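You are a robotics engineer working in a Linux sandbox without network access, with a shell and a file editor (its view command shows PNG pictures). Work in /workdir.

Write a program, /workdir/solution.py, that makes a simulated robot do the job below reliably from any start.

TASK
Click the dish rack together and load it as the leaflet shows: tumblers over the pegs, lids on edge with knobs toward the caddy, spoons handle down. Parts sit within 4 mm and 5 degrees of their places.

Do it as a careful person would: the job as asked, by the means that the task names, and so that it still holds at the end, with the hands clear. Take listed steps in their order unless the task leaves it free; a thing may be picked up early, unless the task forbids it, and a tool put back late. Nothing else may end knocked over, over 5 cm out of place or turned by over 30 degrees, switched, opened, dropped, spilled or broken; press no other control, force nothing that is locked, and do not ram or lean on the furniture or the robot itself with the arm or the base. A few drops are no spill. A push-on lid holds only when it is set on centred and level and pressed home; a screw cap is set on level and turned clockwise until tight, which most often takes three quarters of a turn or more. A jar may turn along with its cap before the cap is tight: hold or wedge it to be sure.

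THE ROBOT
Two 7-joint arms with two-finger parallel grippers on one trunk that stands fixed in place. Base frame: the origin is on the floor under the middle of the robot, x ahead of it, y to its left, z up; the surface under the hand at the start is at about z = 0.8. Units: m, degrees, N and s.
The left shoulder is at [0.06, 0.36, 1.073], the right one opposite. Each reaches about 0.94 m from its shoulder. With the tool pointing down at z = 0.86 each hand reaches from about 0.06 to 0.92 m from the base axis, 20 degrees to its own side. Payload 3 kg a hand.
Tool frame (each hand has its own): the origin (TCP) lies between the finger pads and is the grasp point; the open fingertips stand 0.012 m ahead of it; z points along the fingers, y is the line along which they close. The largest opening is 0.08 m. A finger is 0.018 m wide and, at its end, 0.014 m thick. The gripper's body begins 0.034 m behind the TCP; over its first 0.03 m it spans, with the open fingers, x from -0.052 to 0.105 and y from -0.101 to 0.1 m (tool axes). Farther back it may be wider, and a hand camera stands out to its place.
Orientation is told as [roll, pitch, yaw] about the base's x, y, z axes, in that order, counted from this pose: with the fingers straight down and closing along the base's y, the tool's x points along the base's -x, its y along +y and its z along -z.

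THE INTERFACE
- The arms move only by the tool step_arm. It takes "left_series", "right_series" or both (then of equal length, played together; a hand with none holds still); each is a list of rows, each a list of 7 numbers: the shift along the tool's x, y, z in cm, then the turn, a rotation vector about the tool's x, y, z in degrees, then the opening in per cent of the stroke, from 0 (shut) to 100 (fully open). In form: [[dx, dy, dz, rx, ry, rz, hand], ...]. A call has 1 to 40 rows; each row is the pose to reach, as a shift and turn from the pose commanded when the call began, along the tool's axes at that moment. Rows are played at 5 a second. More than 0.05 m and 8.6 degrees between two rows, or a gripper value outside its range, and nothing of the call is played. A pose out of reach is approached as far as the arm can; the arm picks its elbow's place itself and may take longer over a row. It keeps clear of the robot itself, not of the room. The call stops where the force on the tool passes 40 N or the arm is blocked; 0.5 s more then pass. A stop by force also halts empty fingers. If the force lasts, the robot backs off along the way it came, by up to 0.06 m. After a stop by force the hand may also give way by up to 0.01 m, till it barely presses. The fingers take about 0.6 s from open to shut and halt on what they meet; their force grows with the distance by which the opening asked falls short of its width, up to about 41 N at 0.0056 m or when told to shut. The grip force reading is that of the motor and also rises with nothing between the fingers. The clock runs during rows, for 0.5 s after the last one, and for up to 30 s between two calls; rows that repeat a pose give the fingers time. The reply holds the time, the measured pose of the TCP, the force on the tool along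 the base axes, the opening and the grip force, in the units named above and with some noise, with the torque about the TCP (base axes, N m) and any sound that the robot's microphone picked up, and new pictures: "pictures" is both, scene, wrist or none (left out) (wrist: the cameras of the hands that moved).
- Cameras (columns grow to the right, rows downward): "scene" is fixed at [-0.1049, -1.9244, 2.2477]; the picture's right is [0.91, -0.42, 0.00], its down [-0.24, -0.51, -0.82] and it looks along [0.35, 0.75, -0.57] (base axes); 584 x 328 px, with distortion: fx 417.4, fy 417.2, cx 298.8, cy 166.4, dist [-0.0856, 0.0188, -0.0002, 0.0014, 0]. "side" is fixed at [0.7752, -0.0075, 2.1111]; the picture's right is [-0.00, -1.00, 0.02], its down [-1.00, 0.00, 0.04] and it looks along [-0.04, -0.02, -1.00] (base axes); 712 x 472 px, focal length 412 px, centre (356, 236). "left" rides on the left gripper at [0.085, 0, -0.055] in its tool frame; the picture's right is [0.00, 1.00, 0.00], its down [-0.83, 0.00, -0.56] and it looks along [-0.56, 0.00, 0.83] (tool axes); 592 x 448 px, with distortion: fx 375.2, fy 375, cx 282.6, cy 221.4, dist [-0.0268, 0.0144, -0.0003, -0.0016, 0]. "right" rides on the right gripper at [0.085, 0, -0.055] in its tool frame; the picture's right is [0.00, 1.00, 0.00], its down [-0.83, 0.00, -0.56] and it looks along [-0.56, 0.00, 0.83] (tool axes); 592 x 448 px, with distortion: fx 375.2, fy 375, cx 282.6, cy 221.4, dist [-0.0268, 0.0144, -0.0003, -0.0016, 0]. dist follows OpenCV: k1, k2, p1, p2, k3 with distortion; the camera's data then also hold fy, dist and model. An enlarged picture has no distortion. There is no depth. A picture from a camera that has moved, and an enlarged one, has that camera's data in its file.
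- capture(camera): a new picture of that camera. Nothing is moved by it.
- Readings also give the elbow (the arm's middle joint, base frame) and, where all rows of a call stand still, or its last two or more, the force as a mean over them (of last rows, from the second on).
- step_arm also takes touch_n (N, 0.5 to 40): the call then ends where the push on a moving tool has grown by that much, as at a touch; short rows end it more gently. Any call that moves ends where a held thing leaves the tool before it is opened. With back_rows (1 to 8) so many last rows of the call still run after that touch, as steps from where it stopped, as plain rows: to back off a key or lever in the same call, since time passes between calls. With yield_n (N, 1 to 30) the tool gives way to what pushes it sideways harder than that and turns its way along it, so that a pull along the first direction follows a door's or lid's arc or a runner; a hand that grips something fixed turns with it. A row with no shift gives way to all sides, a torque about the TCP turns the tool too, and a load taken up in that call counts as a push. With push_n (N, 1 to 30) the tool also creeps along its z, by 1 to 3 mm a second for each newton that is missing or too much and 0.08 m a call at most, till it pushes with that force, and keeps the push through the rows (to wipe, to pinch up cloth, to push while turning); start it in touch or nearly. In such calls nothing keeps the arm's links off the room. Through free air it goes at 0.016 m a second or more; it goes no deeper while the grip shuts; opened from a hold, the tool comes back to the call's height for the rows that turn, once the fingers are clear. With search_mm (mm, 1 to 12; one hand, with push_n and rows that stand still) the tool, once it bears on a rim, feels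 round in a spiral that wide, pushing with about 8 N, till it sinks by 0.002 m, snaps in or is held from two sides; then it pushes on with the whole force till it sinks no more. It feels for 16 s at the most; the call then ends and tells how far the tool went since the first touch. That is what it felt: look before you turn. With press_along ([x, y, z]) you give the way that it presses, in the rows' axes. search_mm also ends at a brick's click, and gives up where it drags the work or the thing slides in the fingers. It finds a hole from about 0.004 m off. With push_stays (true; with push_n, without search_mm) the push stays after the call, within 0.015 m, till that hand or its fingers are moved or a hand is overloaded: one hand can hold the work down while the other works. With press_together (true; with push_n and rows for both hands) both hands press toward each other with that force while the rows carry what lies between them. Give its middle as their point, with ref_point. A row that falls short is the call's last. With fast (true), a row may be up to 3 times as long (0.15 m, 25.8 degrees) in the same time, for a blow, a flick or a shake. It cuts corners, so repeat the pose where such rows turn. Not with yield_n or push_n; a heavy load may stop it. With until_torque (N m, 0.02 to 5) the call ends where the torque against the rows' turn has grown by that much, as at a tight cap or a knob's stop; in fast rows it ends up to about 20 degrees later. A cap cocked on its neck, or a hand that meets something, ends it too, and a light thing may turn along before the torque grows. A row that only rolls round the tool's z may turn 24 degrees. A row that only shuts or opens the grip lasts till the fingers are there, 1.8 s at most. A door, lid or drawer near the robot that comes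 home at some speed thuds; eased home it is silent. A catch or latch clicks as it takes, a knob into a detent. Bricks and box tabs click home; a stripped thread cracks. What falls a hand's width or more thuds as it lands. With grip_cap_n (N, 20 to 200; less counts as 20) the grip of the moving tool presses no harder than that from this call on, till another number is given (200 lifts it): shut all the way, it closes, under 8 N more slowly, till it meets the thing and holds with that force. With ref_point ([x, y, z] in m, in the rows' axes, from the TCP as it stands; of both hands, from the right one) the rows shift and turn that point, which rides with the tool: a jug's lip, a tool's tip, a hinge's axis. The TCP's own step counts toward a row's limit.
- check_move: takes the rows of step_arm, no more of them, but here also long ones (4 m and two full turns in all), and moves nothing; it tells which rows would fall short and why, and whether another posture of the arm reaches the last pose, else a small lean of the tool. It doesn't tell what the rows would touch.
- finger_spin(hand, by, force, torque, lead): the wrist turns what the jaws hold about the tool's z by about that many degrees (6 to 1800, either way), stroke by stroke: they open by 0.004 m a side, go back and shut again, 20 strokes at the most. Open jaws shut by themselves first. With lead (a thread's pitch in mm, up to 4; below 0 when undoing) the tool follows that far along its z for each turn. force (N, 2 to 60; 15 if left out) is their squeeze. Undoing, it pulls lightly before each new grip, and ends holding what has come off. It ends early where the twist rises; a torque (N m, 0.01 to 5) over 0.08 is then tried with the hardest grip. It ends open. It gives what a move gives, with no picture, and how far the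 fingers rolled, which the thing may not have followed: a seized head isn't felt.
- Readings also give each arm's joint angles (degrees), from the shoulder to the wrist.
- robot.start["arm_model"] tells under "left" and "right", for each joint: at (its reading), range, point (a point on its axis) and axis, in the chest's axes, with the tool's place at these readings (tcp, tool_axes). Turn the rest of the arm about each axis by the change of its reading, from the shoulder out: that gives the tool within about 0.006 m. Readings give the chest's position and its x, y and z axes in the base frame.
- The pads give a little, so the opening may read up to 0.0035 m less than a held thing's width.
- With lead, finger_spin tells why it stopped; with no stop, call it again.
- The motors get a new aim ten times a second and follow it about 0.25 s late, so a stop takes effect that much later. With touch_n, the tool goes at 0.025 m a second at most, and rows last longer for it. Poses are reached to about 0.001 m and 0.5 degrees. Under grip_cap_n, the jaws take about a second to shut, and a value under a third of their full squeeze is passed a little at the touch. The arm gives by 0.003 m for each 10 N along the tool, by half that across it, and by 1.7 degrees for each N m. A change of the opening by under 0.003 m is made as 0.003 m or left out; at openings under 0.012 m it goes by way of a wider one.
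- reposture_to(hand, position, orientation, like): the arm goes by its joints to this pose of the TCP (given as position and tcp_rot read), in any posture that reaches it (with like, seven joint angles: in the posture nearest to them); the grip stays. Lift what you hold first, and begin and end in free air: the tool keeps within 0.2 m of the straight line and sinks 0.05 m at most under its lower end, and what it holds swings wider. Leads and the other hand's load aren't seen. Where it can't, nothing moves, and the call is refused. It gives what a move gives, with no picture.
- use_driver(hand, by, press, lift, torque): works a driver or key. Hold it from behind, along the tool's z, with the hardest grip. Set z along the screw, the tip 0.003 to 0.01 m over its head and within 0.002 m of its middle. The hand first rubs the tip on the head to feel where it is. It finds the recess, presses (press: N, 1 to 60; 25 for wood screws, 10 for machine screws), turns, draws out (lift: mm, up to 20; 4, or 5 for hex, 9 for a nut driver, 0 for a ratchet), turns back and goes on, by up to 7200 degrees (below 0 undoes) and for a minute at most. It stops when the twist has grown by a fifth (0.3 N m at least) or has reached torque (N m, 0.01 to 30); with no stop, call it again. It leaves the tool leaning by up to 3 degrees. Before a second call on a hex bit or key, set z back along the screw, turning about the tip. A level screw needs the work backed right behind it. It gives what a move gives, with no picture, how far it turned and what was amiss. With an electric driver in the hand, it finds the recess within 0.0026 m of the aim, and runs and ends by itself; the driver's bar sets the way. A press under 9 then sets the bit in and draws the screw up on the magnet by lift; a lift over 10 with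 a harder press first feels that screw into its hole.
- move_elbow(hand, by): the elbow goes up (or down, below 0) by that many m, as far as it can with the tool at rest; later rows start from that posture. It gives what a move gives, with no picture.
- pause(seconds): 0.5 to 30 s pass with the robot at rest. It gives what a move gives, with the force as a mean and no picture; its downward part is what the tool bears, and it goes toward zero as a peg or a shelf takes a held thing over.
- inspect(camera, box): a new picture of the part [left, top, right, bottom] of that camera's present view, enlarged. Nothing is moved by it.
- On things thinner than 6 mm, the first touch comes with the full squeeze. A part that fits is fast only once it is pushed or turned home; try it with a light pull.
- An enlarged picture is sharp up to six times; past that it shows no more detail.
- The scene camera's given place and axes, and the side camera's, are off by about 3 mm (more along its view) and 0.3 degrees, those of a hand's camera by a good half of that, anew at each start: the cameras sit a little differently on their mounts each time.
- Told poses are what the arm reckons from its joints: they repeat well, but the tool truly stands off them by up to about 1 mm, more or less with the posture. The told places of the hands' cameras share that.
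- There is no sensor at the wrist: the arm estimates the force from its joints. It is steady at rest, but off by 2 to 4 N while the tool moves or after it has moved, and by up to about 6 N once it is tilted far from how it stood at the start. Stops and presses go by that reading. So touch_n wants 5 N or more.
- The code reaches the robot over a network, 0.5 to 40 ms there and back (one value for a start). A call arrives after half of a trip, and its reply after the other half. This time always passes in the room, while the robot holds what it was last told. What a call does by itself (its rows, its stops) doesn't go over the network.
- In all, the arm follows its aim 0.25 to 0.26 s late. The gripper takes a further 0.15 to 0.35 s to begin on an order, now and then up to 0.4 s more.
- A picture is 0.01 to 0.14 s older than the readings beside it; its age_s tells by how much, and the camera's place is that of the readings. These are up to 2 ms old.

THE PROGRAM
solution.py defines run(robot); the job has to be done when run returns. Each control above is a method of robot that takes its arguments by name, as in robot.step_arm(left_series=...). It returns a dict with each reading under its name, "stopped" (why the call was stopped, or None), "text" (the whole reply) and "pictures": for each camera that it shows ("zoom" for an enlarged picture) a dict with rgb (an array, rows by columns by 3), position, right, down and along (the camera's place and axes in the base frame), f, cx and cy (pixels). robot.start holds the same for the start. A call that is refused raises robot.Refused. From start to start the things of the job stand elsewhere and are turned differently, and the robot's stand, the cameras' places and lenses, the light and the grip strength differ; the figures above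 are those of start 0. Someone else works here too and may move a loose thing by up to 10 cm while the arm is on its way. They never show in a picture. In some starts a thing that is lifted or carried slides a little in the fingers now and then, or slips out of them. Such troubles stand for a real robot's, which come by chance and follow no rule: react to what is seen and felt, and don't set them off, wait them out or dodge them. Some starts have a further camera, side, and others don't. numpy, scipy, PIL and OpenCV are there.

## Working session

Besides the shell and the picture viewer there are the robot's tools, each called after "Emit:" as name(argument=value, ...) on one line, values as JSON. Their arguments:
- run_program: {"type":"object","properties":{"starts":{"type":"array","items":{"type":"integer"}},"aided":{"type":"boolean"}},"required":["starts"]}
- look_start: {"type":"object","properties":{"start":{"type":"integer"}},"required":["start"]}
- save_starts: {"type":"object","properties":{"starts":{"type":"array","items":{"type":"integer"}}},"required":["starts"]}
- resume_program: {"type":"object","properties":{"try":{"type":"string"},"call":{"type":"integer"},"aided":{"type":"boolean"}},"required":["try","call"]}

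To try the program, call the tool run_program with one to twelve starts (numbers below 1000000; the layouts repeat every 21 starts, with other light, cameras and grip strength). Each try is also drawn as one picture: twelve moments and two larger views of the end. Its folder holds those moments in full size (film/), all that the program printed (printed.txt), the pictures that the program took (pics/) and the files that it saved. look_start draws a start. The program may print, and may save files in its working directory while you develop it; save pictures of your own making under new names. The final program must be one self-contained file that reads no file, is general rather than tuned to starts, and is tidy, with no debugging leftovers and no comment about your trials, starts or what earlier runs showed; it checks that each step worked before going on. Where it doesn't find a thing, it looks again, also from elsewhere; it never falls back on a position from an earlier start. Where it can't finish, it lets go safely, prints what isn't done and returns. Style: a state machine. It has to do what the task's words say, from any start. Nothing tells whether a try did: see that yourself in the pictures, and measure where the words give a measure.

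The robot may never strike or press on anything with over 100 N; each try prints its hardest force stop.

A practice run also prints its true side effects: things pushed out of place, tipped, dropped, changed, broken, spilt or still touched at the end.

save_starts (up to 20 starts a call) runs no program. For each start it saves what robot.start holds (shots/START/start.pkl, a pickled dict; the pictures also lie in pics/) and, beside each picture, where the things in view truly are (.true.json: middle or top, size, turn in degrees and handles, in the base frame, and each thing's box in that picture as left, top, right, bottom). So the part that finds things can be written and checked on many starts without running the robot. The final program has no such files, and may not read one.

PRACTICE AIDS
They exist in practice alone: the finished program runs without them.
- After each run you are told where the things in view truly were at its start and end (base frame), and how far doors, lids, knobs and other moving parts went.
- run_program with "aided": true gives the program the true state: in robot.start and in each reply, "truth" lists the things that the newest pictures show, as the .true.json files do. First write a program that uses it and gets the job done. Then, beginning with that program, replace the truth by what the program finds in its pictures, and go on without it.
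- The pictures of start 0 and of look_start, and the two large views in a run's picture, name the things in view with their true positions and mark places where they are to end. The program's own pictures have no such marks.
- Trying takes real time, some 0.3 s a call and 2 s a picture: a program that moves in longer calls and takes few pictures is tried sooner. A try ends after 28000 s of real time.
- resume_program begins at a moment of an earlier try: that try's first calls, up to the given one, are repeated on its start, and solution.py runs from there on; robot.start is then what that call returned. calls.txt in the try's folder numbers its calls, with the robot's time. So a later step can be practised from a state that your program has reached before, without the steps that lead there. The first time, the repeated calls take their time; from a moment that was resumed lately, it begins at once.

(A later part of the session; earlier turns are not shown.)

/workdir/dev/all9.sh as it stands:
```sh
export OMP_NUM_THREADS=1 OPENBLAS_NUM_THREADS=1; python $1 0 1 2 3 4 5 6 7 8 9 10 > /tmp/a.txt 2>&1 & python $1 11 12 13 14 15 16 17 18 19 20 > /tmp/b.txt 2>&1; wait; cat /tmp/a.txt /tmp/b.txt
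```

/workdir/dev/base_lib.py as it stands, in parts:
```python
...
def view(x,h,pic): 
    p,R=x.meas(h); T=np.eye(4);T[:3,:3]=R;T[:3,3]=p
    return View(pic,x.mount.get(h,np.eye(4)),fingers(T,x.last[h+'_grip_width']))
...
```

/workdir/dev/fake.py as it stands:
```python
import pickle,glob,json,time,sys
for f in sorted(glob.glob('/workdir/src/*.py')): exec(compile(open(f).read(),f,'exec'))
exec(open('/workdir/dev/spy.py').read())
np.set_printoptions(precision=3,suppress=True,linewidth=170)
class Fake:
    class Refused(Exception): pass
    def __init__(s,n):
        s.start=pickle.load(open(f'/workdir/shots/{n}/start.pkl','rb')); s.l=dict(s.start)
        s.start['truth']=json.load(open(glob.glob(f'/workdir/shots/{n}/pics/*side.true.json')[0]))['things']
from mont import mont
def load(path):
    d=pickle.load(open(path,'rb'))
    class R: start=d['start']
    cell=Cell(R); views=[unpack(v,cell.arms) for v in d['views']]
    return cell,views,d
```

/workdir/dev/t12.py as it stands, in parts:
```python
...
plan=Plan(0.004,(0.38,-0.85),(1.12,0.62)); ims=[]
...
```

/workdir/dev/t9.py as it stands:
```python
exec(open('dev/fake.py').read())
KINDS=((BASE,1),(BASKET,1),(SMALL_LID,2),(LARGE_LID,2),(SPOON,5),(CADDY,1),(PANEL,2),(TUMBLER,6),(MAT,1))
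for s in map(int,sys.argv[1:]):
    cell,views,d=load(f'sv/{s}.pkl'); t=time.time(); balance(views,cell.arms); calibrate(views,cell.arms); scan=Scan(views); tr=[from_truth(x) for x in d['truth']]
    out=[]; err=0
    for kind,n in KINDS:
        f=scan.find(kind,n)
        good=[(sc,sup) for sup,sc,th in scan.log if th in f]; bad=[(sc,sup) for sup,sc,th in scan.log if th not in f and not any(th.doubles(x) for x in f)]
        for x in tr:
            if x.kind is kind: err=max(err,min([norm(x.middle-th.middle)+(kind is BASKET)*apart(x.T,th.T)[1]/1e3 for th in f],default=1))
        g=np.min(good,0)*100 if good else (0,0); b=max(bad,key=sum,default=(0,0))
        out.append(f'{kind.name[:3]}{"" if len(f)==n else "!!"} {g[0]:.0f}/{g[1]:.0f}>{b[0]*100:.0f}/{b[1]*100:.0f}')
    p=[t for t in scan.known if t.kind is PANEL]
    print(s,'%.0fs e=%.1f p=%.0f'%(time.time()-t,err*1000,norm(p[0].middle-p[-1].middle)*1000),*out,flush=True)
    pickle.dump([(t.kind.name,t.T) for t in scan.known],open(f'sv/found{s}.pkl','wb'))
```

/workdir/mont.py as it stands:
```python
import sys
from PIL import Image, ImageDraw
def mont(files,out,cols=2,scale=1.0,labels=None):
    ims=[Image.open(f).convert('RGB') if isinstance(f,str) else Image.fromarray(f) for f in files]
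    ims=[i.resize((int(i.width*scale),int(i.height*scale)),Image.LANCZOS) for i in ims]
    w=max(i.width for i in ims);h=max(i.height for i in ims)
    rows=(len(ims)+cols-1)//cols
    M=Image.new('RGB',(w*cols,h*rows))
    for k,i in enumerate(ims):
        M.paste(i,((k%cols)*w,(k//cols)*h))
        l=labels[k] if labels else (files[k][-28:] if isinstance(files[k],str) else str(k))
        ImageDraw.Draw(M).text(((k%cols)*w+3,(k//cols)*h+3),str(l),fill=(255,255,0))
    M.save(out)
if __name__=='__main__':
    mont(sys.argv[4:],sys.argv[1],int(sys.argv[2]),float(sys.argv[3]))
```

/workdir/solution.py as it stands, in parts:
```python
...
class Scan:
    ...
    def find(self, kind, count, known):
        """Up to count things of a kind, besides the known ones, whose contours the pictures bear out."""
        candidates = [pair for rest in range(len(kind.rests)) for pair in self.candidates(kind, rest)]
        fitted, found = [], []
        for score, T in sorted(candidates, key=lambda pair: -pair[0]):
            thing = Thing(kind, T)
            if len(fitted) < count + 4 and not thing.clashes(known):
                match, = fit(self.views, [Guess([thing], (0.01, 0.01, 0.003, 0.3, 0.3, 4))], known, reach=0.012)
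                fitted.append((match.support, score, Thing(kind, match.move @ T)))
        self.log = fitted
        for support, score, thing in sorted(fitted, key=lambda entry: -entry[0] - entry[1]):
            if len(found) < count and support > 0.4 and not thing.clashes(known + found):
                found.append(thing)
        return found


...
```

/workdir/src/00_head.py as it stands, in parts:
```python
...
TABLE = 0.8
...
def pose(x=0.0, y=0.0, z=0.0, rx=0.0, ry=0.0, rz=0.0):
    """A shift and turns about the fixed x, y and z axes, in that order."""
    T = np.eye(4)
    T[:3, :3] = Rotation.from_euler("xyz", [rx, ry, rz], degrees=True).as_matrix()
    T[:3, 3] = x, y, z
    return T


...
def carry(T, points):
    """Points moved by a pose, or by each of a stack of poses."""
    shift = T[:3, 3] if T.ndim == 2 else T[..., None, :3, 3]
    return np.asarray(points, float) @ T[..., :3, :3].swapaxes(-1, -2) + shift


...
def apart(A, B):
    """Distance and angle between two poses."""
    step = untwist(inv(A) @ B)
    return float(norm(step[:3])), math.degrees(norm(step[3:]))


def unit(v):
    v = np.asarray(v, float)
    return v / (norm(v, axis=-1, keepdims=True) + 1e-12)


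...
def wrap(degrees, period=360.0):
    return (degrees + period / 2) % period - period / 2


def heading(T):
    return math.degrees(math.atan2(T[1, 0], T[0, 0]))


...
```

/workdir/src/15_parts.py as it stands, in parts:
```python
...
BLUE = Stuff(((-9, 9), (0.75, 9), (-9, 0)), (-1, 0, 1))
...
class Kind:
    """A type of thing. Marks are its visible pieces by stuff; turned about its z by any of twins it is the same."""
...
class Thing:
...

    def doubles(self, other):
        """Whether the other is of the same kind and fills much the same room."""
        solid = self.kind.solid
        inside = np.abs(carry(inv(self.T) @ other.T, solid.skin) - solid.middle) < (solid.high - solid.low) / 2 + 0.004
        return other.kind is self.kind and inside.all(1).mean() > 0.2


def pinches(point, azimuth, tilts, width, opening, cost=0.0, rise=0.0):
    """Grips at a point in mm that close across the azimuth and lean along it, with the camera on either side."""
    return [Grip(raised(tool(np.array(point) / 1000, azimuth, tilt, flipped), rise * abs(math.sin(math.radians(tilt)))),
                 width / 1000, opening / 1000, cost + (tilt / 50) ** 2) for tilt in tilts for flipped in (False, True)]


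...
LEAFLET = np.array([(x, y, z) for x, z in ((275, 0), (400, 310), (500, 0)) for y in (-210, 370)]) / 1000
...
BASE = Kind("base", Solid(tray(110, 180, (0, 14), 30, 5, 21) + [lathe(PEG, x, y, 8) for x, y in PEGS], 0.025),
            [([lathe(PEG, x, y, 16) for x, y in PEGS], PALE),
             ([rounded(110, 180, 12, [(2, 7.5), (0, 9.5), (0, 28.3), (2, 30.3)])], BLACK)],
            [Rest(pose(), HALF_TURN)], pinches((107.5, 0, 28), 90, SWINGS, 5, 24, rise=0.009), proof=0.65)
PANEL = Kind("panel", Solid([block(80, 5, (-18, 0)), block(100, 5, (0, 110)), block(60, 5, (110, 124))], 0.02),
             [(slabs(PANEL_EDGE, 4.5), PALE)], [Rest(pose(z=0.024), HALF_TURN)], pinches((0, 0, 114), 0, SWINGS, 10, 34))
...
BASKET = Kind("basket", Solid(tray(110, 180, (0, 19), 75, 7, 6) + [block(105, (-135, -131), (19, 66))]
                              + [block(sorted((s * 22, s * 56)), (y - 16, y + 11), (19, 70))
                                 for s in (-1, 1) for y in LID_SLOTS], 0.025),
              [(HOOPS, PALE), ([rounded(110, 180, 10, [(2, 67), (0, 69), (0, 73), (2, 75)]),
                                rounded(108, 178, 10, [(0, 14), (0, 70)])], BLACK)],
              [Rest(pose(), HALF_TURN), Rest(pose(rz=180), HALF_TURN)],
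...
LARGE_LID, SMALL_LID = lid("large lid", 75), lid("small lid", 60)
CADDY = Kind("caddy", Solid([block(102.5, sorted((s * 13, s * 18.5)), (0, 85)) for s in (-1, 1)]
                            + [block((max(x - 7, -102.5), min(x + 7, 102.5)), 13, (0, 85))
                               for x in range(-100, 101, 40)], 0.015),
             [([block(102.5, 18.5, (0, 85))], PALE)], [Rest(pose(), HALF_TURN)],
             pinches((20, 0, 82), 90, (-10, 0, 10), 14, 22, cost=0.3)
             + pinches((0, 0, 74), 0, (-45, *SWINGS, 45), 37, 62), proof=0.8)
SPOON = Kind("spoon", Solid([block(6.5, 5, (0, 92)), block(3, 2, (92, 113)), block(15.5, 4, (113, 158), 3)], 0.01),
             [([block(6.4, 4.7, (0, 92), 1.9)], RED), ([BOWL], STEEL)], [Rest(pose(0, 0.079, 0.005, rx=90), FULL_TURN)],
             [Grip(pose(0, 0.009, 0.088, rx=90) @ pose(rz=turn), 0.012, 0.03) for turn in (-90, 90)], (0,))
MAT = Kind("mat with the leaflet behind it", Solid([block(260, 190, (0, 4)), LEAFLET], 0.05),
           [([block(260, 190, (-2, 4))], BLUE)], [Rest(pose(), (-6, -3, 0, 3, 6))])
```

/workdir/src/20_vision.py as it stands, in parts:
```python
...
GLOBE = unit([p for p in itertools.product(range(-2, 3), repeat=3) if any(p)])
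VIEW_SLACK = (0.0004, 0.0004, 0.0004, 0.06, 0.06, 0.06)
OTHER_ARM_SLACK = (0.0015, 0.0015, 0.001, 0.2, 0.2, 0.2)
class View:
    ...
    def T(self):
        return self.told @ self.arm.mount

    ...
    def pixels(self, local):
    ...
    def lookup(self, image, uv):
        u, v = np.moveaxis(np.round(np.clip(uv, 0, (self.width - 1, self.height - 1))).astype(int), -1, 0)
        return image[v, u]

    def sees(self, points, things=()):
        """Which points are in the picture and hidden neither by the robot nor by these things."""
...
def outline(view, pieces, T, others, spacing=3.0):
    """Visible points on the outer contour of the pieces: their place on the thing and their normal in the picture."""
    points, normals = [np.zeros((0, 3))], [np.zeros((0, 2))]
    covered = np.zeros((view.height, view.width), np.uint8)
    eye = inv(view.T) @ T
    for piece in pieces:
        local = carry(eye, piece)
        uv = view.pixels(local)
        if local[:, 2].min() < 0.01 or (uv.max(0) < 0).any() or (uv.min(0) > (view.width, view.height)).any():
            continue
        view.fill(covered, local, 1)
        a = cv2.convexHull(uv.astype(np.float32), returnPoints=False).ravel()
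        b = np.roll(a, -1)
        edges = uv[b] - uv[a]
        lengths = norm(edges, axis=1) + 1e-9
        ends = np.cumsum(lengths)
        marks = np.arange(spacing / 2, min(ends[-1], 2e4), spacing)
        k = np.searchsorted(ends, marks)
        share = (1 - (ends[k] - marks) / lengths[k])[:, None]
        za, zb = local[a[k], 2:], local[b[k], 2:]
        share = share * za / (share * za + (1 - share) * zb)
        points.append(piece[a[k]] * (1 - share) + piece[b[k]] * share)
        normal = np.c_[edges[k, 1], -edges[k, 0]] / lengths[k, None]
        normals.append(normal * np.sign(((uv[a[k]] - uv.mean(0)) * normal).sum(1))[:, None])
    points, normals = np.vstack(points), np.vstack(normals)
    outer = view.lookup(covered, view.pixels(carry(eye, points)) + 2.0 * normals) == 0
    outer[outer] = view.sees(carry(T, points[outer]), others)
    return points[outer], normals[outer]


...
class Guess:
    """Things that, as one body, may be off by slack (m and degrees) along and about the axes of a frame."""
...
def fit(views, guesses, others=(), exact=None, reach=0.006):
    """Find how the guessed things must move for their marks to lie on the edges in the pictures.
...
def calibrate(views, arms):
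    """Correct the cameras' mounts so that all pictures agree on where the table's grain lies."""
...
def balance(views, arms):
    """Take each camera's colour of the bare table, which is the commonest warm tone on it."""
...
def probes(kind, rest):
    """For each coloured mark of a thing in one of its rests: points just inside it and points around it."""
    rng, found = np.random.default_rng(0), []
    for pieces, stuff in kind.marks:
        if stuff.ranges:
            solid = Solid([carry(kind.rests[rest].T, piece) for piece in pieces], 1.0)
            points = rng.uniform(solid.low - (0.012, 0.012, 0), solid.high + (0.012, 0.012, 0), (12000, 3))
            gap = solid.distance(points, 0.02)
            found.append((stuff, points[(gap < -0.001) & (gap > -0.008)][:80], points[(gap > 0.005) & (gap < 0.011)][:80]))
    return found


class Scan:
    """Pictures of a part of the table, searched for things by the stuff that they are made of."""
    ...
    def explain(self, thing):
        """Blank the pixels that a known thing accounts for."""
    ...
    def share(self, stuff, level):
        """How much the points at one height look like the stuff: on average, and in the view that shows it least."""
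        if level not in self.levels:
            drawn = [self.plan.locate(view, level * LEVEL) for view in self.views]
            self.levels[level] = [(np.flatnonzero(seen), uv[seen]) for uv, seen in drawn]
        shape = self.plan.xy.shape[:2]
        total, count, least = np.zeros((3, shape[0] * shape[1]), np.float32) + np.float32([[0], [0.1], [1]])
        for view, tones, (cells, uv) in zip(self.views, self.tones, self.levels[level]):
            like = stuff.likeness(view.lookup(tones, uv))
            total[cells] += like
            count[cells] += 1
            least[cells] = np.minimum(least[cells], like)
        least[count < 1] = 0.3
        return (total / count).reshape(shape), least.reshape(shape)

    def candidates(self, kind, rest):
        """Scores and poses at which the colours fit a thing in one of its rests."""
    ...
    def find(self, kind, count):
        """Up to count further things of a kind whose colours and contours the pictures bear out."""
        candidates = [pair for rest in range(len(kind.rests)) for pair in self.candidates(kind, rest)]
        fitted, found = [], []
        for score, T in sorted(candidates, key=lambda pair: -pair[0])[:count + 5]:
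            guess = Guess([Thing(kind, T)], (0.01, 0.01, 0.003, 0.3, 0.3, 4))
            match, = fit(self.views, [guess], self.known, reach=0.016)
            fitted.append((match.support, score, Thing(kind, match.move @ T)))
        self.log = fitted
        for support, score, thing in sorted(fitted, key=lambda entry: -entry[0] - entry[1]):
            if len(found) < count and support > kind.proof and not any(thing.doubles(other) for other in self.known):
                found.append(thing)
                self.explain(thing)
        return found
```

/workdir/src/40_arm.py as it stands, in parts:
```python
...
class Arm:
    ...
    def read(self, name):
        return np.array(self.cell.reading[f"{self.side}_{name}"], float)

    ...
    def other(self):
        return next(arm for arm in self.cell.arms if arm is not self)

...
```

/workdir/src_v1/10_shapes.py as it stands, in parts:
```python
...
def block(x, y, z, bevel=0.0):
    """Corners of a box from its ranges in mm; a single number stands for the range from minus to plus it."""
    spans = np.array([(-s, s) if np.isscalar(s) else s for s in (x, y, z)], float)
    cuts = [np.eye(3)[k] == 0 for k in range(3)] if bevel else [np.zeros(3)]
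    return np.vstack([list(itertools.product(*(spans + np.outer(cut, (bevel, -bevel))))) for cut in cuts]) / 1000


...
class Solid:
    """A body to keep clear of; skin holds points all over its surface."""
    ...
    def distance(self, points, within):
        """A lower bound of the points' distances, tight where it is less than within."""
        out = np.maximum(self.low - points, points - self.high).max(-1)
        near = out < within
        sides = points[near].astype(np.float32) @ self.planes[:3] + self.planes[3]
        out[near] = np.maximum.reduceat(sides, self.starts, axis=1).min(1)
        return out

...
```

```bash
cd /workdir && cat > dev/t13.py <<'EOF'
exec(open('dev/fake.py').read())
kinds={k.name:k for k in list(globals().values()) if isinstance(k,Kind)}
for s in (2,9,13,14,15,17,4):
    cell,views,d=load(f'sv/{s}.pkl'); balance(views,cell.arms); calibrate(views,cell.arms)
    tr=[Thing(kinds[n],T) for n,T in pickle.load(open(f'sv/found{s}.pkl','rb'))]
    for kind in (CADDY,PANEL):
        scan=Scan(views,[t for t in tr if t.kind in (BASE,BASKET,SMALL_LID,LARGE_LID,SPOON) or (t.kind is CADDY and kind is PANEL)]); scan.find(kind,2)
        print(s,kind.name,[(int(b*100),int(a*100),t.T[:2,3].round(2).tolist(),[len(outline(v,kind.marks[0][0],t.T,[])[0]) for v in views if len(outline(v,kind.marks[0][0],t.T,[])[0])]) for a,b,t in scan.log if a>0.55])
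EOF
python dev/t13.py
```

```text
2 caddy [(71, 94, [0.61, 0.47], [139, 47, 88]), (71, 55, [0.99, -0.31], [36, 104, 135]), (68, 63, [0.98, -0.27], [52, 88, 129])]
2 panel [(90, 91, [0.6, 0.32], [227, 228, 56, 130, 1481]), (87, 76, [0.53, 0.3], [240, 198, 268]), (75, 94, [0.86, -0.8], [808]), (74, 91, [0.84, -0.78], [14, 1005])]
9 caddy [(80, 95, [0.59, 0.48], [128, 47, 135, 167]), (73, 58, [0.63, 0.51], [106, 54, 113, 158])]
9 panel [(95, 84, [0.5, 0.24], [248, 217, 568, 246, 29]), (90, 80, [0.56, 0.26], [157, 71, 122, 270, 398, 14]), (74, 78, [0.84, -0.86], [37, 831, 190])]
13 caddy [(84, 95, [0.42, 0.36], [169, 172, 62]), (74, 61, [0.43, 0.33], [169, 23, 170, 84, 16])]
13 panel [(93, 90, [0.55, 0.31], [212, 62, 1245, 1305]), (91, 83, [0.62, 0.3], [178, 1023, 40, 93, 242, 263]), (78, 86, [1.04, -0.54], [624, 80])]
14 caddy [(88, 100, [0.55, 0.39], [150, 70, 172, 157]), (71, 63, [0.98, -0.4], [4, 132, 121, 25])]
14 panel [(95, 88, [0.5, 0.12], [147, 30, 1323, 286, 83, 78]), (93, 80, [0.57, 0.14], [134, 155, 277, 456, 820, 32, 62]), (73, 86, [1.09, -0.25], [54, 23, 699]), (72, 87, [1.04, -0.25], [41, 40, 745])]
15 caddy [(87, 96, [0.52, 0.32], [166, 38, 162, 203, 12]), (71, 70, [0.99, -0.44], [141, 98, 48]), (68, 85, [0.99, -0.39], [125, 117, 23]), (67, 55, [0.52, 0.41], [165, 160, 166])]
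15 panel [(94, 79, [0.56, 0.1], [116, 146, 284, 1162, 245, 68, 87]), (92, 79, [0.49, 0.09], [99, 8, 408, 264, 11, 15, 118])]
17 caddy [(83, 98, [0.56, 0.44], [153, 32, 162, 177]), (70, 65, [0.99, -0.4], [130, 117, 23])]
17 panel [(94, 84, [0.52, 0.21], [220, 213, 1143, 295, 45]), (87, 81, [0.59, 0.22], [172, 363, 156, 254, 304, 32]), (77, 75, [0.85, -0.86], [39, 767, 206]), (74, 87, [1.05, -0.25], [38, 41, 738]), (72, 86, [1.09, -0.25], [55, 25, 680]), (71, 82, [1.01, -0.25], [40, 56, 736])]
4 caddy [(85, 100, [0.54, 0.4], [155, 28, 149]), (75, 69, [0.57, 0.41], [152, 38, 164]), (70, 66, [0.99, -0.42], [3, 130, 102]), (69, 71, [0.99, -0.37], [17, 114, 127])]
4 panel [(93, 79, [0.6, 0.16], [184, 307, 281, 240, 37, 60]), (92, 88, [0.53, 0.15], [214, 51, 1292, 130, 240]), (80, 70, [1.02, -0.27], [37, 3, 54, 724])]
```

```bash
cd /workdir && python - <<'EOF'
s=open('src/20_vision.py').read()
s=s.replace('''    outer = view.lookup(covered, view.pixels(carry(eye, points)) + 2.0 * normals) == 0
    outer[outer] = view.sees(carry(T, points[outer]), others)
    return points[outer], normals[outer]
''','''    beside = view.pixels(carry(eye, points)) + 2.0 * normals
    outer = np.flatnonzero(view.lookup(covered, beside) == 0)
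    outer = outer[np.unique(np.floor(beside[outer] / (0.8 * spacing)) @ (1, 1e5), return_index=True)[1]]
    outer = outer[view.sees(carry(T, points[outer]), others)]
    return points[outer], normals[outer]
''')
open('src/20_vision.py','w').write(s)
s=open('src/15_parts.py').read()
a=s.index('    def doubles'); b=s.index('def pinches')
s=s[:a]+'''    def doubles(self, other):
        """Whether it would stand inside the other, or fill much the same room as another of its kind."""
        solid, T = other.kind.solid, inv(other.T) @ self.T
        if other.kind is not self.kind:
            return solid.distance(carry(T, [self.kind.solid.middle]), 0.01)[0] < -0.004
        boxed = np.abs(carry(T, solid.skin) - solid.middle) < (solid.high - solid.low) / 2 + 0.004
        return boxed.all(1).mean() > 0.2


'''+s[b:]
open('src/15_parts.py','w').write(s)
EOF
sed -i 's/^KINDS=.*/KINDS=((MAT,1),(BASE,1),(BASKET,1),(SMALL_LID,2),(LARGE_LID,2),(SPOON,5),(CADDY,1),(PANEL,2),(TUMBLER,6))/; s/any(th.doubles(x) for x in f)/any(th.doubles(x) for x in scan.known)/' dev/t9.py; bash dev/all9.sh dev/t9.py
```

```text
0 23s e=2.9 p=70 mat 60/95>0/0 bas 82/81>0/0 bas 62/91>0/0 sma 69/99>62/22 lar 60/97>33/26 spo 84/61>0/0 cad 83/99>0/0 pan 90/73>74/36 tum 89/65>79/33
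1 15s e=3.1 p=70 mat 59/81>0/0 bas 81/80>0/0 bas 64/91>0/0 sma 68/84>61/22 lar 57/98>36/26 spo 84/60>0/0 cad 79/100>71/12 pan 91/73>0/0 tum 87/63>80/28
2 13s e=3.1 p=1157 mat 59/91>0/0 bas 85/88>0/0 bas 61/90>0/0 sma 67/97>61/26 lar 55/97>39/23 spo 86/67>0/0 cad 71/94>72/42 pan 75/84>88/74 tum 88/61>79/39
3 16s e=4.2 p=70 mat 57/96>0/0 bas 83/87>0/0 bas 64/92>0/0 sma 67/99>61/27 lar 57/99>34/21 spo 80/60>0/0 cad 80/100>0/0 pan 87/67>69/21 tum 86/73>79/39
4 15s e=3.6 p=70 mat 56/96>0/0 bas 86/87>0/0 bas 56/89>0/0 sma 65/98>62/23 lar 57/97>37/25 spo 86/63>0/0 cad 86/100>70/20 pan 93/77>67/40 tum 87/66>80/35
5 14s e=4.0 p=71 mat 69/78>0/0 bas 84/81>0/0 bas 63/83>0/0 sma 69/99>64/27 lar 54/86>33/22 spo 87/67>0/0 cad 84/99>0/0 pan 90/68>67/18 tum 87/69>79/36
6 15s e=4.2 p=70 mat 59/93>0/0 bas 84/84>0/0 bas 55/91>0/0 sma 63/99>62/22 lar 64/97>34/30 spo 86/73>0/0 cad 83/100>67/30 pan 85/66>77/15 tum 87/73>77/33
7 15s e=3.5 p=70 mat 59/96>0/0 bas 82/84>0/0 bas 65/87>0/0 sma 67/99>61/26 lar 58/98>35/25 spo 84/61>0/0 cad 81/98>0/0 pan 90/68>70/37 tum 85/74>79/39
8 14s e=3.4 p=70 mat 60/96>0/0 bas 86/86>0/0 bas 62/86>0/0 sma 71/99>62/26 lar 59/99>35/19 spo 86/64>0/0 cad 79/98>68/25 pan 91/77>69/25 tum 86/67>80/29
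9 16s e=2.6 p=70 mat 59/94>0/0 bas 84/87>0/0 bas 66/88>0/0 sma 70/98>62/22 lar 52/95>40/22 spo 87/67>0/0 cad 81/96>0/0 pan 90/75>75/58 tum 94/66>76/45
10 13s e=4.3 p=70 mat 71/69>0/0 bas 85/83>0/0 bas 73/93>0/0 sma 69/97>62/24 lar 57/86>36/22 spo 82/58>0/0 cad 77/98>68/43 pan 88/68>68/12 tum 85/70>75/40
11 25s e=2.3 p=71 mat 57/98>0/0 bas 84/85>0/0 bas 57/87>0/0 sma 72/98>62/22 lar 59/97>31/31 spo 88/72>0/0 cad 83/99>69/20 pan 90/75>70/30 tum 94/68>79/30
12 16s e=2.8 p=70 mat 60/92>0/0 bas 87/87>0/0 bas 63/91>0/0 sma 68/98>53/29 lar 57/97>43/23 spo 90/69>0/0 cad 78/97>79/24 pan 92/74>79/32 tum 95/75>77/31
13 16s e=2.3 p=71 mat 60/93>0/0 bas 86/88>0/0 bas 60/84>0/0 sma 71/97>58/28 lar 53/93>37/24 spo 87/68>0/0 cad 84/96>79/18 pan 91/72>82/30 tum 94/62>80/41
14 17s e=2.3 p=70 mat 61/53>0/0 bas 84/88>0/0 bas 62/90>0/0 sma 71/84>61/26 lar 54/92>35/26 spo 88/67>0/0 cad 88/100>71/64 pan 93/77>70/26 tum 94/71>79/29
15 17s e=1.9 p=70 mat 61/93>0/0 bas 85/89>0/0 bas 65/85>0/0 sma 69/96>63/24 lar 58/99>38/26 spo 85/68>0/0 cad 88/96>73/16 pan 93/73>67/41 tum 84/67>79/28
16 17s e=2.1 p=71 mat 58/93>0/0 bas 86/85>0/0 bas 63/91>0/0 sma 70/98>61/19 lar 55/98>34/24 spo 91/70>0/0 cad 83/100>72/24 pan 88/77>75/62 tum 94/63>79/26
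17 17s e=1.4 p=71 mat 58/93>0/0 bas 84/88>0/0 bas 69/90>0/0 sma 70/98>61/24 lar 59/99>37/28 spo 88/73>0/0 cad 84/99>72/26 pan 88/74>77/64 tum 94/68>76/38
18 16s e=3.3 p=70 mat 60/89>0/0 bas 85/86>0/0 bas 65/90>0/0 sma 72/98>63/18 lar 54/86>44/25 spo 91/65>0/0 cad 84/99>72/27 pan 87/73>74/29 tum 93/60>76/33
19 16s e=3.0 p=70 mat 58/91>0/0 bas 85/85>0/0 bas 64/89>0/0 sma 71/97>56/33 lar 61/97>42/25 spo 93/70>0/0 cad 82/98>79/22 pan 87/77>76/36 tum 94/70>74/33
20 15s e=1.9 p=70 mat 64/93>0/0 bas 85/84>0/0 bas 57/87>0/0 sma 72/97>62/22 lar 58/88>44/26 spo 92/67>0/0 cad 76/98>72/28 pan 87/62>74/33 tum 92/61>82/25
```

```bash
cd /workdir && python - <<'EOF'
s=open('src/20_vision.py').read()
s=s.replace("np.float32([[0], [0.1], [1]])","np.float32([[0], [0.4], [1]])")
s=s.replace('''            guess = Guess([Thing(kind, T)], (0.01, 0.01, 0.003, 0.3, 0.3, 4))
            match, = fit(self.views, [guess], self.known, reach=0.016)
            fitted.append((match.support, score, Thing(kind, match.move @ T)))
''','''            thing = Thing(kind, T)
            for _ in range(3):
                match, = fit(self.views, [Guess([thing], LYING_SLACK)], self.known, reach=0.016)
                before, thing.T = thing.T, match.move @ thing.T
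                if apart(before, thing.T)[0] < 0.008:
                    break
            fitted.append((match.support, score, thing))
''').replace("key=lambda entry: -entry[0] - entry[1]","key=lambda entry: -entry[0] - 1.5 * entry[1]")
s=s.replace("VIEW_SLACK = (","LYING_SLACK = (0.01, 0.01, 0.003, 0.3, 0.3, 4)\nVIEW_SLACK = (",1)
open('src/20_vision.py','w').write(s)
EOF
bash dev/all9.sh dev/t9.py | cut -c1-200
```

```text
0 17s e=2.9 p=70 mat 54/96>0/0 bas 75/81>0/0 bas 57/91>0/0 sma 61/99>58/22 lar 52/97>28/26 spo 76/61>0/0 cad 66/99>58/17 pan 83/73>57/32 tum 70/65>69/36
1 13s e=3.1 p=70 mat 52/81>0/0 bas 75/80>0/0 bas 58/91>0/0 sma 60/84>57/22 lar 50/98>32/26 spo 79/60>0/0 cad 65/100>0/0 pan 81/73>58/11 tum 68/63>69/29
2 13s e=3.1 p=71 mat 52/91>0/0 bas 80/88>0/0 bas 55/90>0/0 sma 58/97>57/26 lar 49/97>34/23 spo 79/67>0/0 cad 58/94>58/12 pan 78/74>59/88 tum 69/61>69/39
3 14s e=4.2 p=70 mat 51/96>0/0 bas 77/87>0/0 bas 58/92>0/0 sma 59/99>56/27 lar 50/99>31/21 spo 74/60>0/0 cad 66/100>0/0 pan 77/67>56/22 tum 68/73>69/40
4 15s e=3.6 p=70 mat 48/96>0/0 bas 80/87>0/0 bas 51/89>0/0 sma 57/98>58/23 lar 50/97>33/25 spo 78/63>0/0 cad 74/100>60/19 pan 84/77>55/19 tum 68/66>70/35
5 14s e=4.0 p=70 mat 62/78>0/0 bas 78/81>0/0 bas 57/83>0/0 sma 60/99>59/25 lar 47/86>30/22 spo 81/67>0/0 cad 67/99>60/9 pan 83/68>57/28 tum 68/69>69/35
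6 15s e=3.9 p=70 mat 51/93>0/0 bas 77/84>0/0 bas 50/91>0/0 sma 55/99>58/22 lar 56/97>32/28 spo 79/73>0/0 cad 73/100>65/17 pan 75/66>58/27 tum 69/73>67/31
7 14s e=3.0 p=70 mat 52/96>0/0 bas 75/84>0/0 bas 60/87>0/0 sma 59/99>57/26 lar 50/98>32/25 spo 78/61>0/0 cad 68/98>0/0 pan 80/68>57/37 tum 67/74>69/38
8 15s e=3.4 p=70 mat 53/96>0/0 bas 80/86>0/0 bas 57/86>0/0 sma 62/99>58/26 lar 52/99>32/20 spo 79/64>0/0 cad 66/98>63/25 pan 84/76>60/35 tum 68/67>70/29
9 17s e=2.6 p=70 mat 54/94>0/0 bas 78/87>0/0 bas 59/88>0/0 sma 65/98>57/23 lar 44/95>37/23 spo 82/67>0/0 cad 74/96>63/35 pan 83/75>61/58 tum 83/66>66/45
10 15s e=4.3 p=70 mat 63/69>0/0 bas 78/83>0/0 bas 67/93>0/0 sma 60/97>58/24 lar 50/86>32/22 spo 75/58>0/0 cad 65/98>0/0 pan 79/68>58/10 tum 67/70>70/27
11 20s e=2.3 p=71 mat 52/98>0/0 bas 78/85>0/0 bas 52/87>0/0 sma 66/98>58/23 lar 49/97>29/31 spo 82/72>0/0 cad 76/99>61/15 pan 84/75>57/10 tum 85/68>67/30
12 16s e=2.8 p=70 mat 56/92>0/0 bas 81/87>0/0 bas 56/91>0/0 sma 62/98>47/29 lar 51/97>39/23 spo 84/69>0/0 cad 71/97>66/26 pan 84/74>67/50 tum 87/75>67/31
13 16s e=2.3 p=71 mat 55/92>0/0 bas 80/88>0/0 bas 52/84>0/0 sma 66/97>53/28 lar 47/93>34/24 spo 82/68>0/0 cad 75/96>65/24 pan 85/72>72/30 tum 82/62>69/41
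14 17s e=2.3 p=70 mat 55/54>0/0 bas 78/88>0/0 bas 56/90>0/0 sma 64/84>57/26 lar 48/92>32/26 spo 83/67>0/0 cad 81/100>62/72 pan 87/77>60/6 tum 85/71>66/31
15 18s e=1.9 p=70 mat 55/93>0/0 bas 79/89>0/0 bas 60/85>0/0 sma 61/96>58/24 lar 52/99>35/26 spo 80/68>0/0 cad 80/96>62/16 pan 85/73>60/14 tum 74/67>70/28
16 17s e=2.1 p=71 mat 53/93>0/0 bas 80/85>0/0 bas 57/91>0/0 sma 64/98>56/21 lar 48/98>32/24 spo 85/70>0/0 cad 77/100>65/35 pan 81/77>62/62 tum 83/63>70/26
17 18s e=1.4 p=70 mat 53/93>0/0 bas 79/88>0/0 bas 63/90>0/0 sma 64/98>56/23 lar 51/99>35/30 spo 83/73>0/0 cad 76/99>66/21 pan 81/74>63/64 tum 82/68>66/38
18 17s e=3.3 p=70 mat 55/89>0/0 bas 78/86>0/0 bas 59/90>0/0 sma 66/98>58/19 lar 48/86>40/25 spo 84/65>0/0 cad 76/99>66/24 pan 81/73>61/29 tum 82/60>66/33
19 19s e=3.0 p=70 mat 53/91>0/0 bas 78/85>0/0 bas 58/89>0/0 sma 66/97>52/30 lar 54/97>38/25 spo 87/70>0/0 cad 74/98>71/22 pan 80/77>64/36 tum 85/70>70/28
20 18s e=1.9 p=70 mat 58/93>0/0 bas 79/84>0/0 bas 52/87>0/0 sma 66/97>57/23 lar 53/88>40/26 spo 85/67>0/0 cad 68/98>68/12 pan 81/62>61/62 tum 82/60>72/25
```

```bash
cd /workdir && python - <<'EOF'
s=open('src/20_vision.py').read()
a=s.index("            points = rng.uniform(solid.low - (0.012"); b=s.index("    return found\n\n\nclass Scan")
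s=s[:a]+'''            inside = rng.uniform(solid.low, solid.high, (20000, 3))
            inside = inside[solid.distance(inside, 0.02) < -0.001]
            outside = inside + 0.012 * unit(rng.normal(size=inside.shape) * (1, 1, 0))
            pairs = np.flatnonzero(solid.distance(outside, 0.02) > 0.005)[:80]
            found.append((stuff, inside[pairs], outside[pairs]))
'''+s[b:]
s=s.replace("points just inside it and points around it","points just inside it and points beside it")
open('src/20_vision.py','w').write(s)
EOF
bash dev/all9.sh dev/t9.py | cut -c1-200
```

```text
0 20s e=2.9 p=70 mat 53/95>0/0 bas 70/81>0/0 bas 54/91>0/0 sma 47/99>51/23 lar 46/97>25/29 spo 74/61>0/0 cad 70/99>0/0 pan 82/73>52/34 tum 70/65>66/28
1 16s e=3.1 p=70 mat 46/81>0/0 bas 67/80>0/0 bas 58/91>0/0 sma 47/84>51/22 lar 41/98>27/27 spo 75/60>0/0 cad 60/100>55/9 pan 79/71>54/11 tum 68/63>65/28
2 16s e=1000.0 p=71 mat 46/91>0/0 bas 77/88>0/0 bas 54/90>0/0 sma 46/97>49/26 lar 44/97>28/22 spo 76/66>0/0 cad!! 0/0>58/41 pan 73/74>58/79 tum 69/62>65/37
3 15s e=4.2 p=70 mat 53/96>0/0 bas 76/87>0/0 bas 60/92>0/0 sma 46/99>50/27 lar 44/99>26/22 spo 72/60>0/0 cad 68/100>0/0 pan 74/67>53/20 tum 69/73>63/40
4 15s e=3.6 p=70 mat 45/96>0/0 bas 74/87>0/0 bas 48/88>0/0 sma 41/98>52/23 lar 42/97>26/25 spo 72/63>0/0 cad 74/100>53/22 pan 84/77>53/39 tum 68/66>67/29
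5 15s e=4.0 p=71 mat 38/78>0/0 bas 71/81>48/29 bas 55/83>0/0 sma 46/99>50/24 lar 39/86>25/20 spo 77/67>0/0 cad 70/99>0/0 pan 82/68>0/0 tum 66/69>66/27
6 16s e=4.6 p=70 mat 45/93>0/0 bas 69/85>42/16 bas 53/91>0/0 sma 44/99>52/21 lar 50/98>27/29 spo 76/73>0/0 cad 77/100>62/14 pan 73/65>64/15 tum 69/73>63/32
7 16s e=3.5 p=70 mat 52/96>0/0 bas 68/84>46/20 bas 62/87>0/0 sma 46/99>50/26 lar 46/98>28/25 spo 75/61>0/0 cad 68/98>0/0 pan 80/68>52/37 tum 69/74>64/38
8 15s e=3.4 p=70 mat 50/96>0/0 bas 78/86>0/0 bas 55/86>0/0 sma 49/99>51/24 lar 45/99>27/15 spo 77/64>0/0 cad 64/98>0/0 pan 84/77>54/13 tum 68/67>65/33
9 19s e=2.6 p=70 mat 43/94>0/0 bas 78/87>0/0 bas 52/88>0/0 sma 51/98>48/24 lar 36/95>32/23 spo 79/67>0/0 cad 73/96>61/25 pan 82/75>61/56 tum 83/66>69/30
10 15s e=4.3 p=70 mat 41/69>0/0 bas 72/83>0/0 bas 57/93>0/0 sma 47/97>50/24 lar 41/86>27/20 spo 72/58>0/0 cad 66/98>0/0 pan 76/68>0/0 tum 68/70>64/30
11 24s e=1000.0 p=71 mat 51/98>0/0 bas 75/85>0/0 bas!! 0/0>54/65 sma 51/98>50/23 lar 41/97>36/24 spo 77/72>0/0 cad 76/99>59/15 pan 82/75>55/29 tum 85/68>66/30
12 19s e=2.8 p=70 mat 48/92>0/0 bas 79/87>0/0 bas 56/91>0/0 sma 49/98>45/31 lar 45/97>31/27 spo 80/69>0/0 cad 69/97>68/22 pan 83/74>68/30 tum 86/75>67/26
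13 18s e=2.3 p=71 mat 42/93>0/0 bas 78/88>47/34 bas 54/84>0/0 sma 51/97>46/29 lar 36/94>43/10 spo 77/68>0/0 cad 75/96>68/18 pan 84/72>66/59 tum 83/61>67/41
14 18s e=2.3 p=70 mat 42/84>0/0 bas 75/88>0/0 bas 53/90>0/0 sma 43/83>50/26 lar 38/91>28/28 spo 79/67>0/0 cad 80/100>60/10 pan 88/77>58/6 tum 84/71>67/24
15 19s e=1.9 p=70 mat 45/93>0/0 bas 77/89>43/18 bas 59/85>0/0 sma 46/96>49/24 lar 43/99>33/19 spo 76/67>0/0 cad 86/96>60/19 pan 85/73>54/37 tum 77/67>66/28
16 20s e=2.1 p=71 mat 50/93>0/0 bas 80/85>0/0 bas 57/91>0/0 sma 50/98>49/21 lar 41/98>32/23 spo 80/70>0/0 cad 73/100>61/24 pan 80/78>62/52 tum 83/63>68/27
17 19s e=1.4 p=71 mat 52/93>0/0 bas 78/88>0/0 bas 61/90>0/0 sma 50/98>48/24 lar 44/99>31/27 spo 79/73>0/0 cad 78/99>62/31 pan 81/74>62/56 tum 83/68>67/29
18 18s e=3.3 p=70 mat 46/89>0/0 bas 77/86>0/0 bas 57/90>0/0 sma 51/98>51/18 lar 38/86>33/25 spo 81/65>0/0 cad 77/99>61/26 pan 77/73>61/29 tum 82/60>68/22
19 19s e=3.0 p=70 mat 50/91>0/0 bas 76/85>0/0 bas 55/89>0/0 sma 51/97>47/31 lar 48/97>34/25 spo 84/70>46/24 cad 74/98>69/22 pan 76/76>65/32 tum 85/70>67/27
20 18s e=1.9 p=70 mat 45/93>0/0 bas 77/84>0/0 bas 48/87>0/0 sma 49/97>48/24 lar 38/89>34/21 spo 81/67>0/0 cad 66/98>61/20 pan 78/62>62/29 tum 82/61>69/22
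```

```bash
cd /workdir && python - <<'EOF'
s=open('src/20_vision.py').read()
a=s.index("            inside = rng.uniform(solid.low, solid.high"); b=s.index("    return found\n\n\nclass Scan")
s=s[:a]+'''            points = rng.uniform(solid.low - (0.012, 0.012, 0), solid.high + (0.012, 0.012, 0), (12000, 3))
            gap = solid.distance(points, 0.02)
            inside, outside = (gap < -0.001) & (gap > -0.008), (gap > 0.005) & (gap < 0.011)
            found.append((stuff, points[inside][:120], points[outside][:120]))
'''+s[b:]
open('src/20_vision.py','w').write(s)
EOF
cat > dev/t13.py <<'EOF'
exec(open('dev/fake.py').read())
for s in (14,9,12,10):
    cell,views,d=load(f'sv/{s}.pkl'); balance(views,cell.arms); calibrate(views,cell.arms)
    scan=Scan(views); print([(round(float(a),2),T[:2,3].round(3),round(heading(T))) for a,T in sorted(scan.candidates(MAT,0),key=lambda p:-p[0])[:5]]); scan.find(MAT,1)
    print(s,[(int(b*100),int(a*100),t.T[:2,3].round(3).tolist()) for a,b,t in scan.log])
EOF
python dev/t13.py
```

```text
[(0.6, array([ 0.67, -0.55]), -6), (0.6, array([ 0.685, -0.53 ]), -3), (0.51, array([ 0.685, -0.625]), 3), (0.5, array([ 0.58, -0.61]), 6), (0.48, array([ 0.545, -0.53 ]), -6)]
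14 [(60, 84, [0.682, -0.557]), (59, 32, [0.682, -0.528]), (51, 35, [0.681, -0.62]), (49, 2, [0.576, -0.611]), (48, 6, [0.543, -0.529]), (48, 54, [0.524, -0.556])]
[(0.58, array([ 0.7  , -0.555]), 6), (0.55, array([ 0.685, -0.525]), 6), (0.54, array([ 0.665, -0.505]), 0), (0.54, array([ 0.73 , -0.505]), 3), (0.53, array([ 0.64 , -0.515]), 0)]
9 [(57, 32, [0.692, -0.559]), (55, 94, [0.69, -0.507]), (54, 61, [0.667, -0.507]), (54, 61, [0.737, -0.505]), (53, 60, [0.649, -0.508]), (52, 2, [0.728, -0.569])]
[(0.55, array([ 0.645, -0.45 ]), 3), (0.55, array([ 0.62 , -0.455]), 3), (0.55, array([ 0.66, -0.43]), -3), (0.54, array([ 0.675, -0.455]), 3), (0.52, array([ 0.73, -0.46]), 3)]
12 [(55, 55, [0.646, -0.457]), (55, 50, [0.616, -0.458]), (54, 92, [0.688, -0.455]), (54, 92, [0.688, -0.455]), (51, 56, [0.735, -0.454]), (50, 3, [0.595, -0.506])]
[(0.61, array([ 0.655, -0.545]), 0), (0.57, array([ 0.71 , -0.555]), -3), (0.55, array([ 0.66 , -0.495]), 3), (0.54, array([ 0.665, -0.61 ]), 0), (0.53, array([ 0.68, -0.59]), 6)]
10 [(61, 68, [0.665, -0.549]), (57, 35, [0.708, -0.548]), (54, 30, [0.665, -0.491]), (54, 39, [0.666, -0.603]), (53, 39, [0.666, -0.6]), (46, 40, [0.52, -0.55])]
```

```bash
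cd /workdir && python - <<'EOF'
s=open('src/20_vision.py').read()
s+='''
    def find_mat(self):
        """The mat, as the rectangle round the largest blue patch."""
        _, patches, stats, _ = cv2.connectedComponentsWithStats((self.share(BLUE, 0)[0] > 0.45).astype(np.uint8))
        if stats[1:, cv2.CC_STAT_AREA].max(initial=0) * self.plan.grain ** 2 > 0.05:
            patch = self.plan.xy[patches == 1 + stats[1:, cv2.CC_STAT_AREA].argmax()]
            middle, _, turn = cv2.minAreaRect(patch.astype(np.float32))
            self.explain(Thing(MAT, pose(*middle, TABLE, rz=wrap(turn, 90))))
'''
s=s.replace("[inside][:120], points[outside][:120]","[inside][:100], points[outside][:100]")
open('src/20_vision.py','w').write(s)
s=open('src/15_parts.py').read()
s=s[:s.index('MAT = Kind')]+'''MAT = Kind("mat with the leaflet behind it", Solid([block(260, 190, (0, 4)), LEAFLET], 0.05), [], [])
'''
open('src/15_parts.py','w').write(s)
EOF
sed -i 's/^KINDS=((MAT,1),/KINDS=(/; s/    out=\[\]; err=0/    scan.find_mat(); out=[str(rpy6(scan.known[0].T)[0][:2].round())+"%.0f"%heading(scan.known[0].T)]; err=0/' dev/t9.py; bash dev/all9.sh dev/t9.py | cut -c1-200
```

```text
0 21s e=3.3 p=70 [ 680. -491.]-3 bas 75/81>0/0 bas 58/91>0/0 sma 62/99>57/26 lar 53/97>29/26 spo 77/61>40/14 cad 66/99>59/15 pan 83/73>57/28 tum 70/65>68/33
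1 16s e=3.6 p=70 [ 685. -532.]-1 bas 74/80>0/0 bas 59/91>0/0 sma 60/84>57/25 lar 51/98>33/27 spo 78/60>0/0 cad 65/100>0/0 pan 81/73>57/17 tum 68/64>70/28
2 16s e=2.7 p=71 [ 673. -483.]-1 bas 79/88>0/0 bas 56/90>0/0 sma 59/97>57/26 lar 51/97>32/23 spo 78/67>0/0 cad 58/94>58/13 pan 78/74>60/88 tum 70/60>69/36
3 16s e=4.2 p=70 [ 681. -522.]-1 bas 76/87>0/0 bas 59/92>0/0 sma 60/99>57/27 lar 51/99>30/21 spo 75/60>0/0 cad 64/100>56/12 pan 77/67>56/17 tum 68/73>67/41
4 16s e=4.4 p=70 [ 696. -578.]1 bas 79/87>0/0 bas 51/89>0/0 sma 57/98>57/23 lar 51/97>33/25 spo 78/63>0/0 cad 75/100>61/16 pan 84/76>56/22 tum 68/66>69/35
5 16s e=4.3 p=70 [ 684. -538.]3 bas 77/81>0/0 bas 56/83>0/0 sma 61/99>58/25 lar 48/86>30/22 spo 80/67>0/0 cad 67/99>59/7 pan 82/68>55/25 tum 68/72>68/33
6 16s e=4.6 p=70 [ 670. -590.]-1 bas 76/84>0/0 bas 50/91>0/0 sma 55/99>58/22 lar 57/98>32/28 spo 79/73>0/0 cad 72/100>64/30 pan 76/66>69/15 tum 69/73>66/32
7 15s e=3.5 p=70 [ 689. -518.]2 bas 75/84>0/0 bas 60/87>0/0 sma 59/99>58/26 lar 51/98>32/25 spo 78/61>0/0 cad 67/98>0/0 pan 80/68>56/20 tum 67/74>69/38
8 15s e=3.4 p=70 [ 679. -494.]-2 bas 79/86>0/0 bas 58/86>0/0 sma 63/99>58/26 lar 54/99>31/20 spo 79/64>0/0 cad 65/98>61/25 pan 83/76>58/17 tum 69/67>69/32
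9 17s e=2.6 p=70 [ 691. -507.]2 bas 78/87>0/0 bas 59/88>0/0 sma 66/98>55/22 lar 45/95>38/23 spo 83/67>0/0 cad 74/96>62/35 pan 83/75>62/58 tum 83/66>66/47
10 14s e=4.3 p=70 [ 666. -548.]1 bas 78/83>0/0 bas 67/93>0/0 sma 61/97>57/24 lar 51/86>33/22 spo 75/58>0/0 cad 65/98>0/0 pan 79/68>57/18 tum 68/70>69/29
11 23s e=2.3 p=71 [ 690. -570.]2 bas 77/85>0/0 bas 52/87>0/0 sma 66/98>57/23 lar 50/97>31/31 spo 82/72>0/0 cad 76/99>59/25 pan 84/75>57/19 tum 85/67>66/30
12 18s e=2.8 p=70 [ 688. -454.]2 bas 80/87>0/0 bas 57/91>0/0 sma 62/98>48/30 lar 51/97>39/30 spo 84/69>0/0 cad 71/97>65/26 pan 85/74>67/30 tum 87/75>68/31
13 19s e=2.3 p=71 [ 672. -427.]2 bas 80/88>0/0 bas 53/84>0/0 sma 66/97>52/29 lar 49/93>35/24 spo 83/68>0/0 cad 74/96>65/24 pan 85/72>72/30 tum 83/60>69/41
14 19s e=2.3 p=70 [ 682. -558.]0 bas 78/88>0/0 bas 57/90>0/0 sma 64/84>56/26 lar 48/92>33/26 spo 83/67>0/0 cad 80/100>60/14 pan 87/77>60/9 tum 85/71>69/27
15 19s e=1.9 p=70 [ 676. -609.]3 bas 79/89>0/0 bas 61/85>0/0 sma 62/96>58/24 lar 52/99>39/26 spo 80/68>0/0 cad 80/96>61/7 pan 84/73>57/19 tum 74/67>69/28
16 19s e=2.1 p=71 [ 678. -512.]0 bas 79/85>0/0 bas 57/91>0/0 sma 65/98>49/28 lar 49/98>27/29 spo 85/70>0/0 cad 77/100>65/35 pan 83/77>63/58 tum 82/63>67/31
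17 19s e=1.4 p=70 [ 680. -507.]-2 bas 78/88>0/0 bas 64/90>0/0 sma 65/98>50/29 lar 52/99>36/32 spo 83/73>0/0 cad 77/99>65/21 pan 81/74>64/64 tum 83/68>66/37
18 18s e=3.3 p=70 [ 681. -521.]1 bas 77/86>0/0 bas 59/90>0/0 sma 67/98>58/22 lar 48/86>42/25 spo 83/65>0/0 cad 75/99>66/25 pan 81/73>63/29 tum 82/60>67/33
19 18s e=2.8 p=70 [ 712. -468.]0 bas 78/85>0/0 bas 59/89>0/0 sma 66/97>50/31 lar 54/97>40/25 spo 87/70>0/0 cad 75/98>71/22 pan 80/77>65/30 tum 85/70>65/41
20 18s e=1.9 p=70 [ 690. -508.]0 bas 79/84>0/0 bas 52/87>0/0 sma 67/97>55/27 lar 54/88>43/26 spo 85/67>0/0 cad 68/98>68/12 pan 81/62>63/62 tum 82/61>67/31
```

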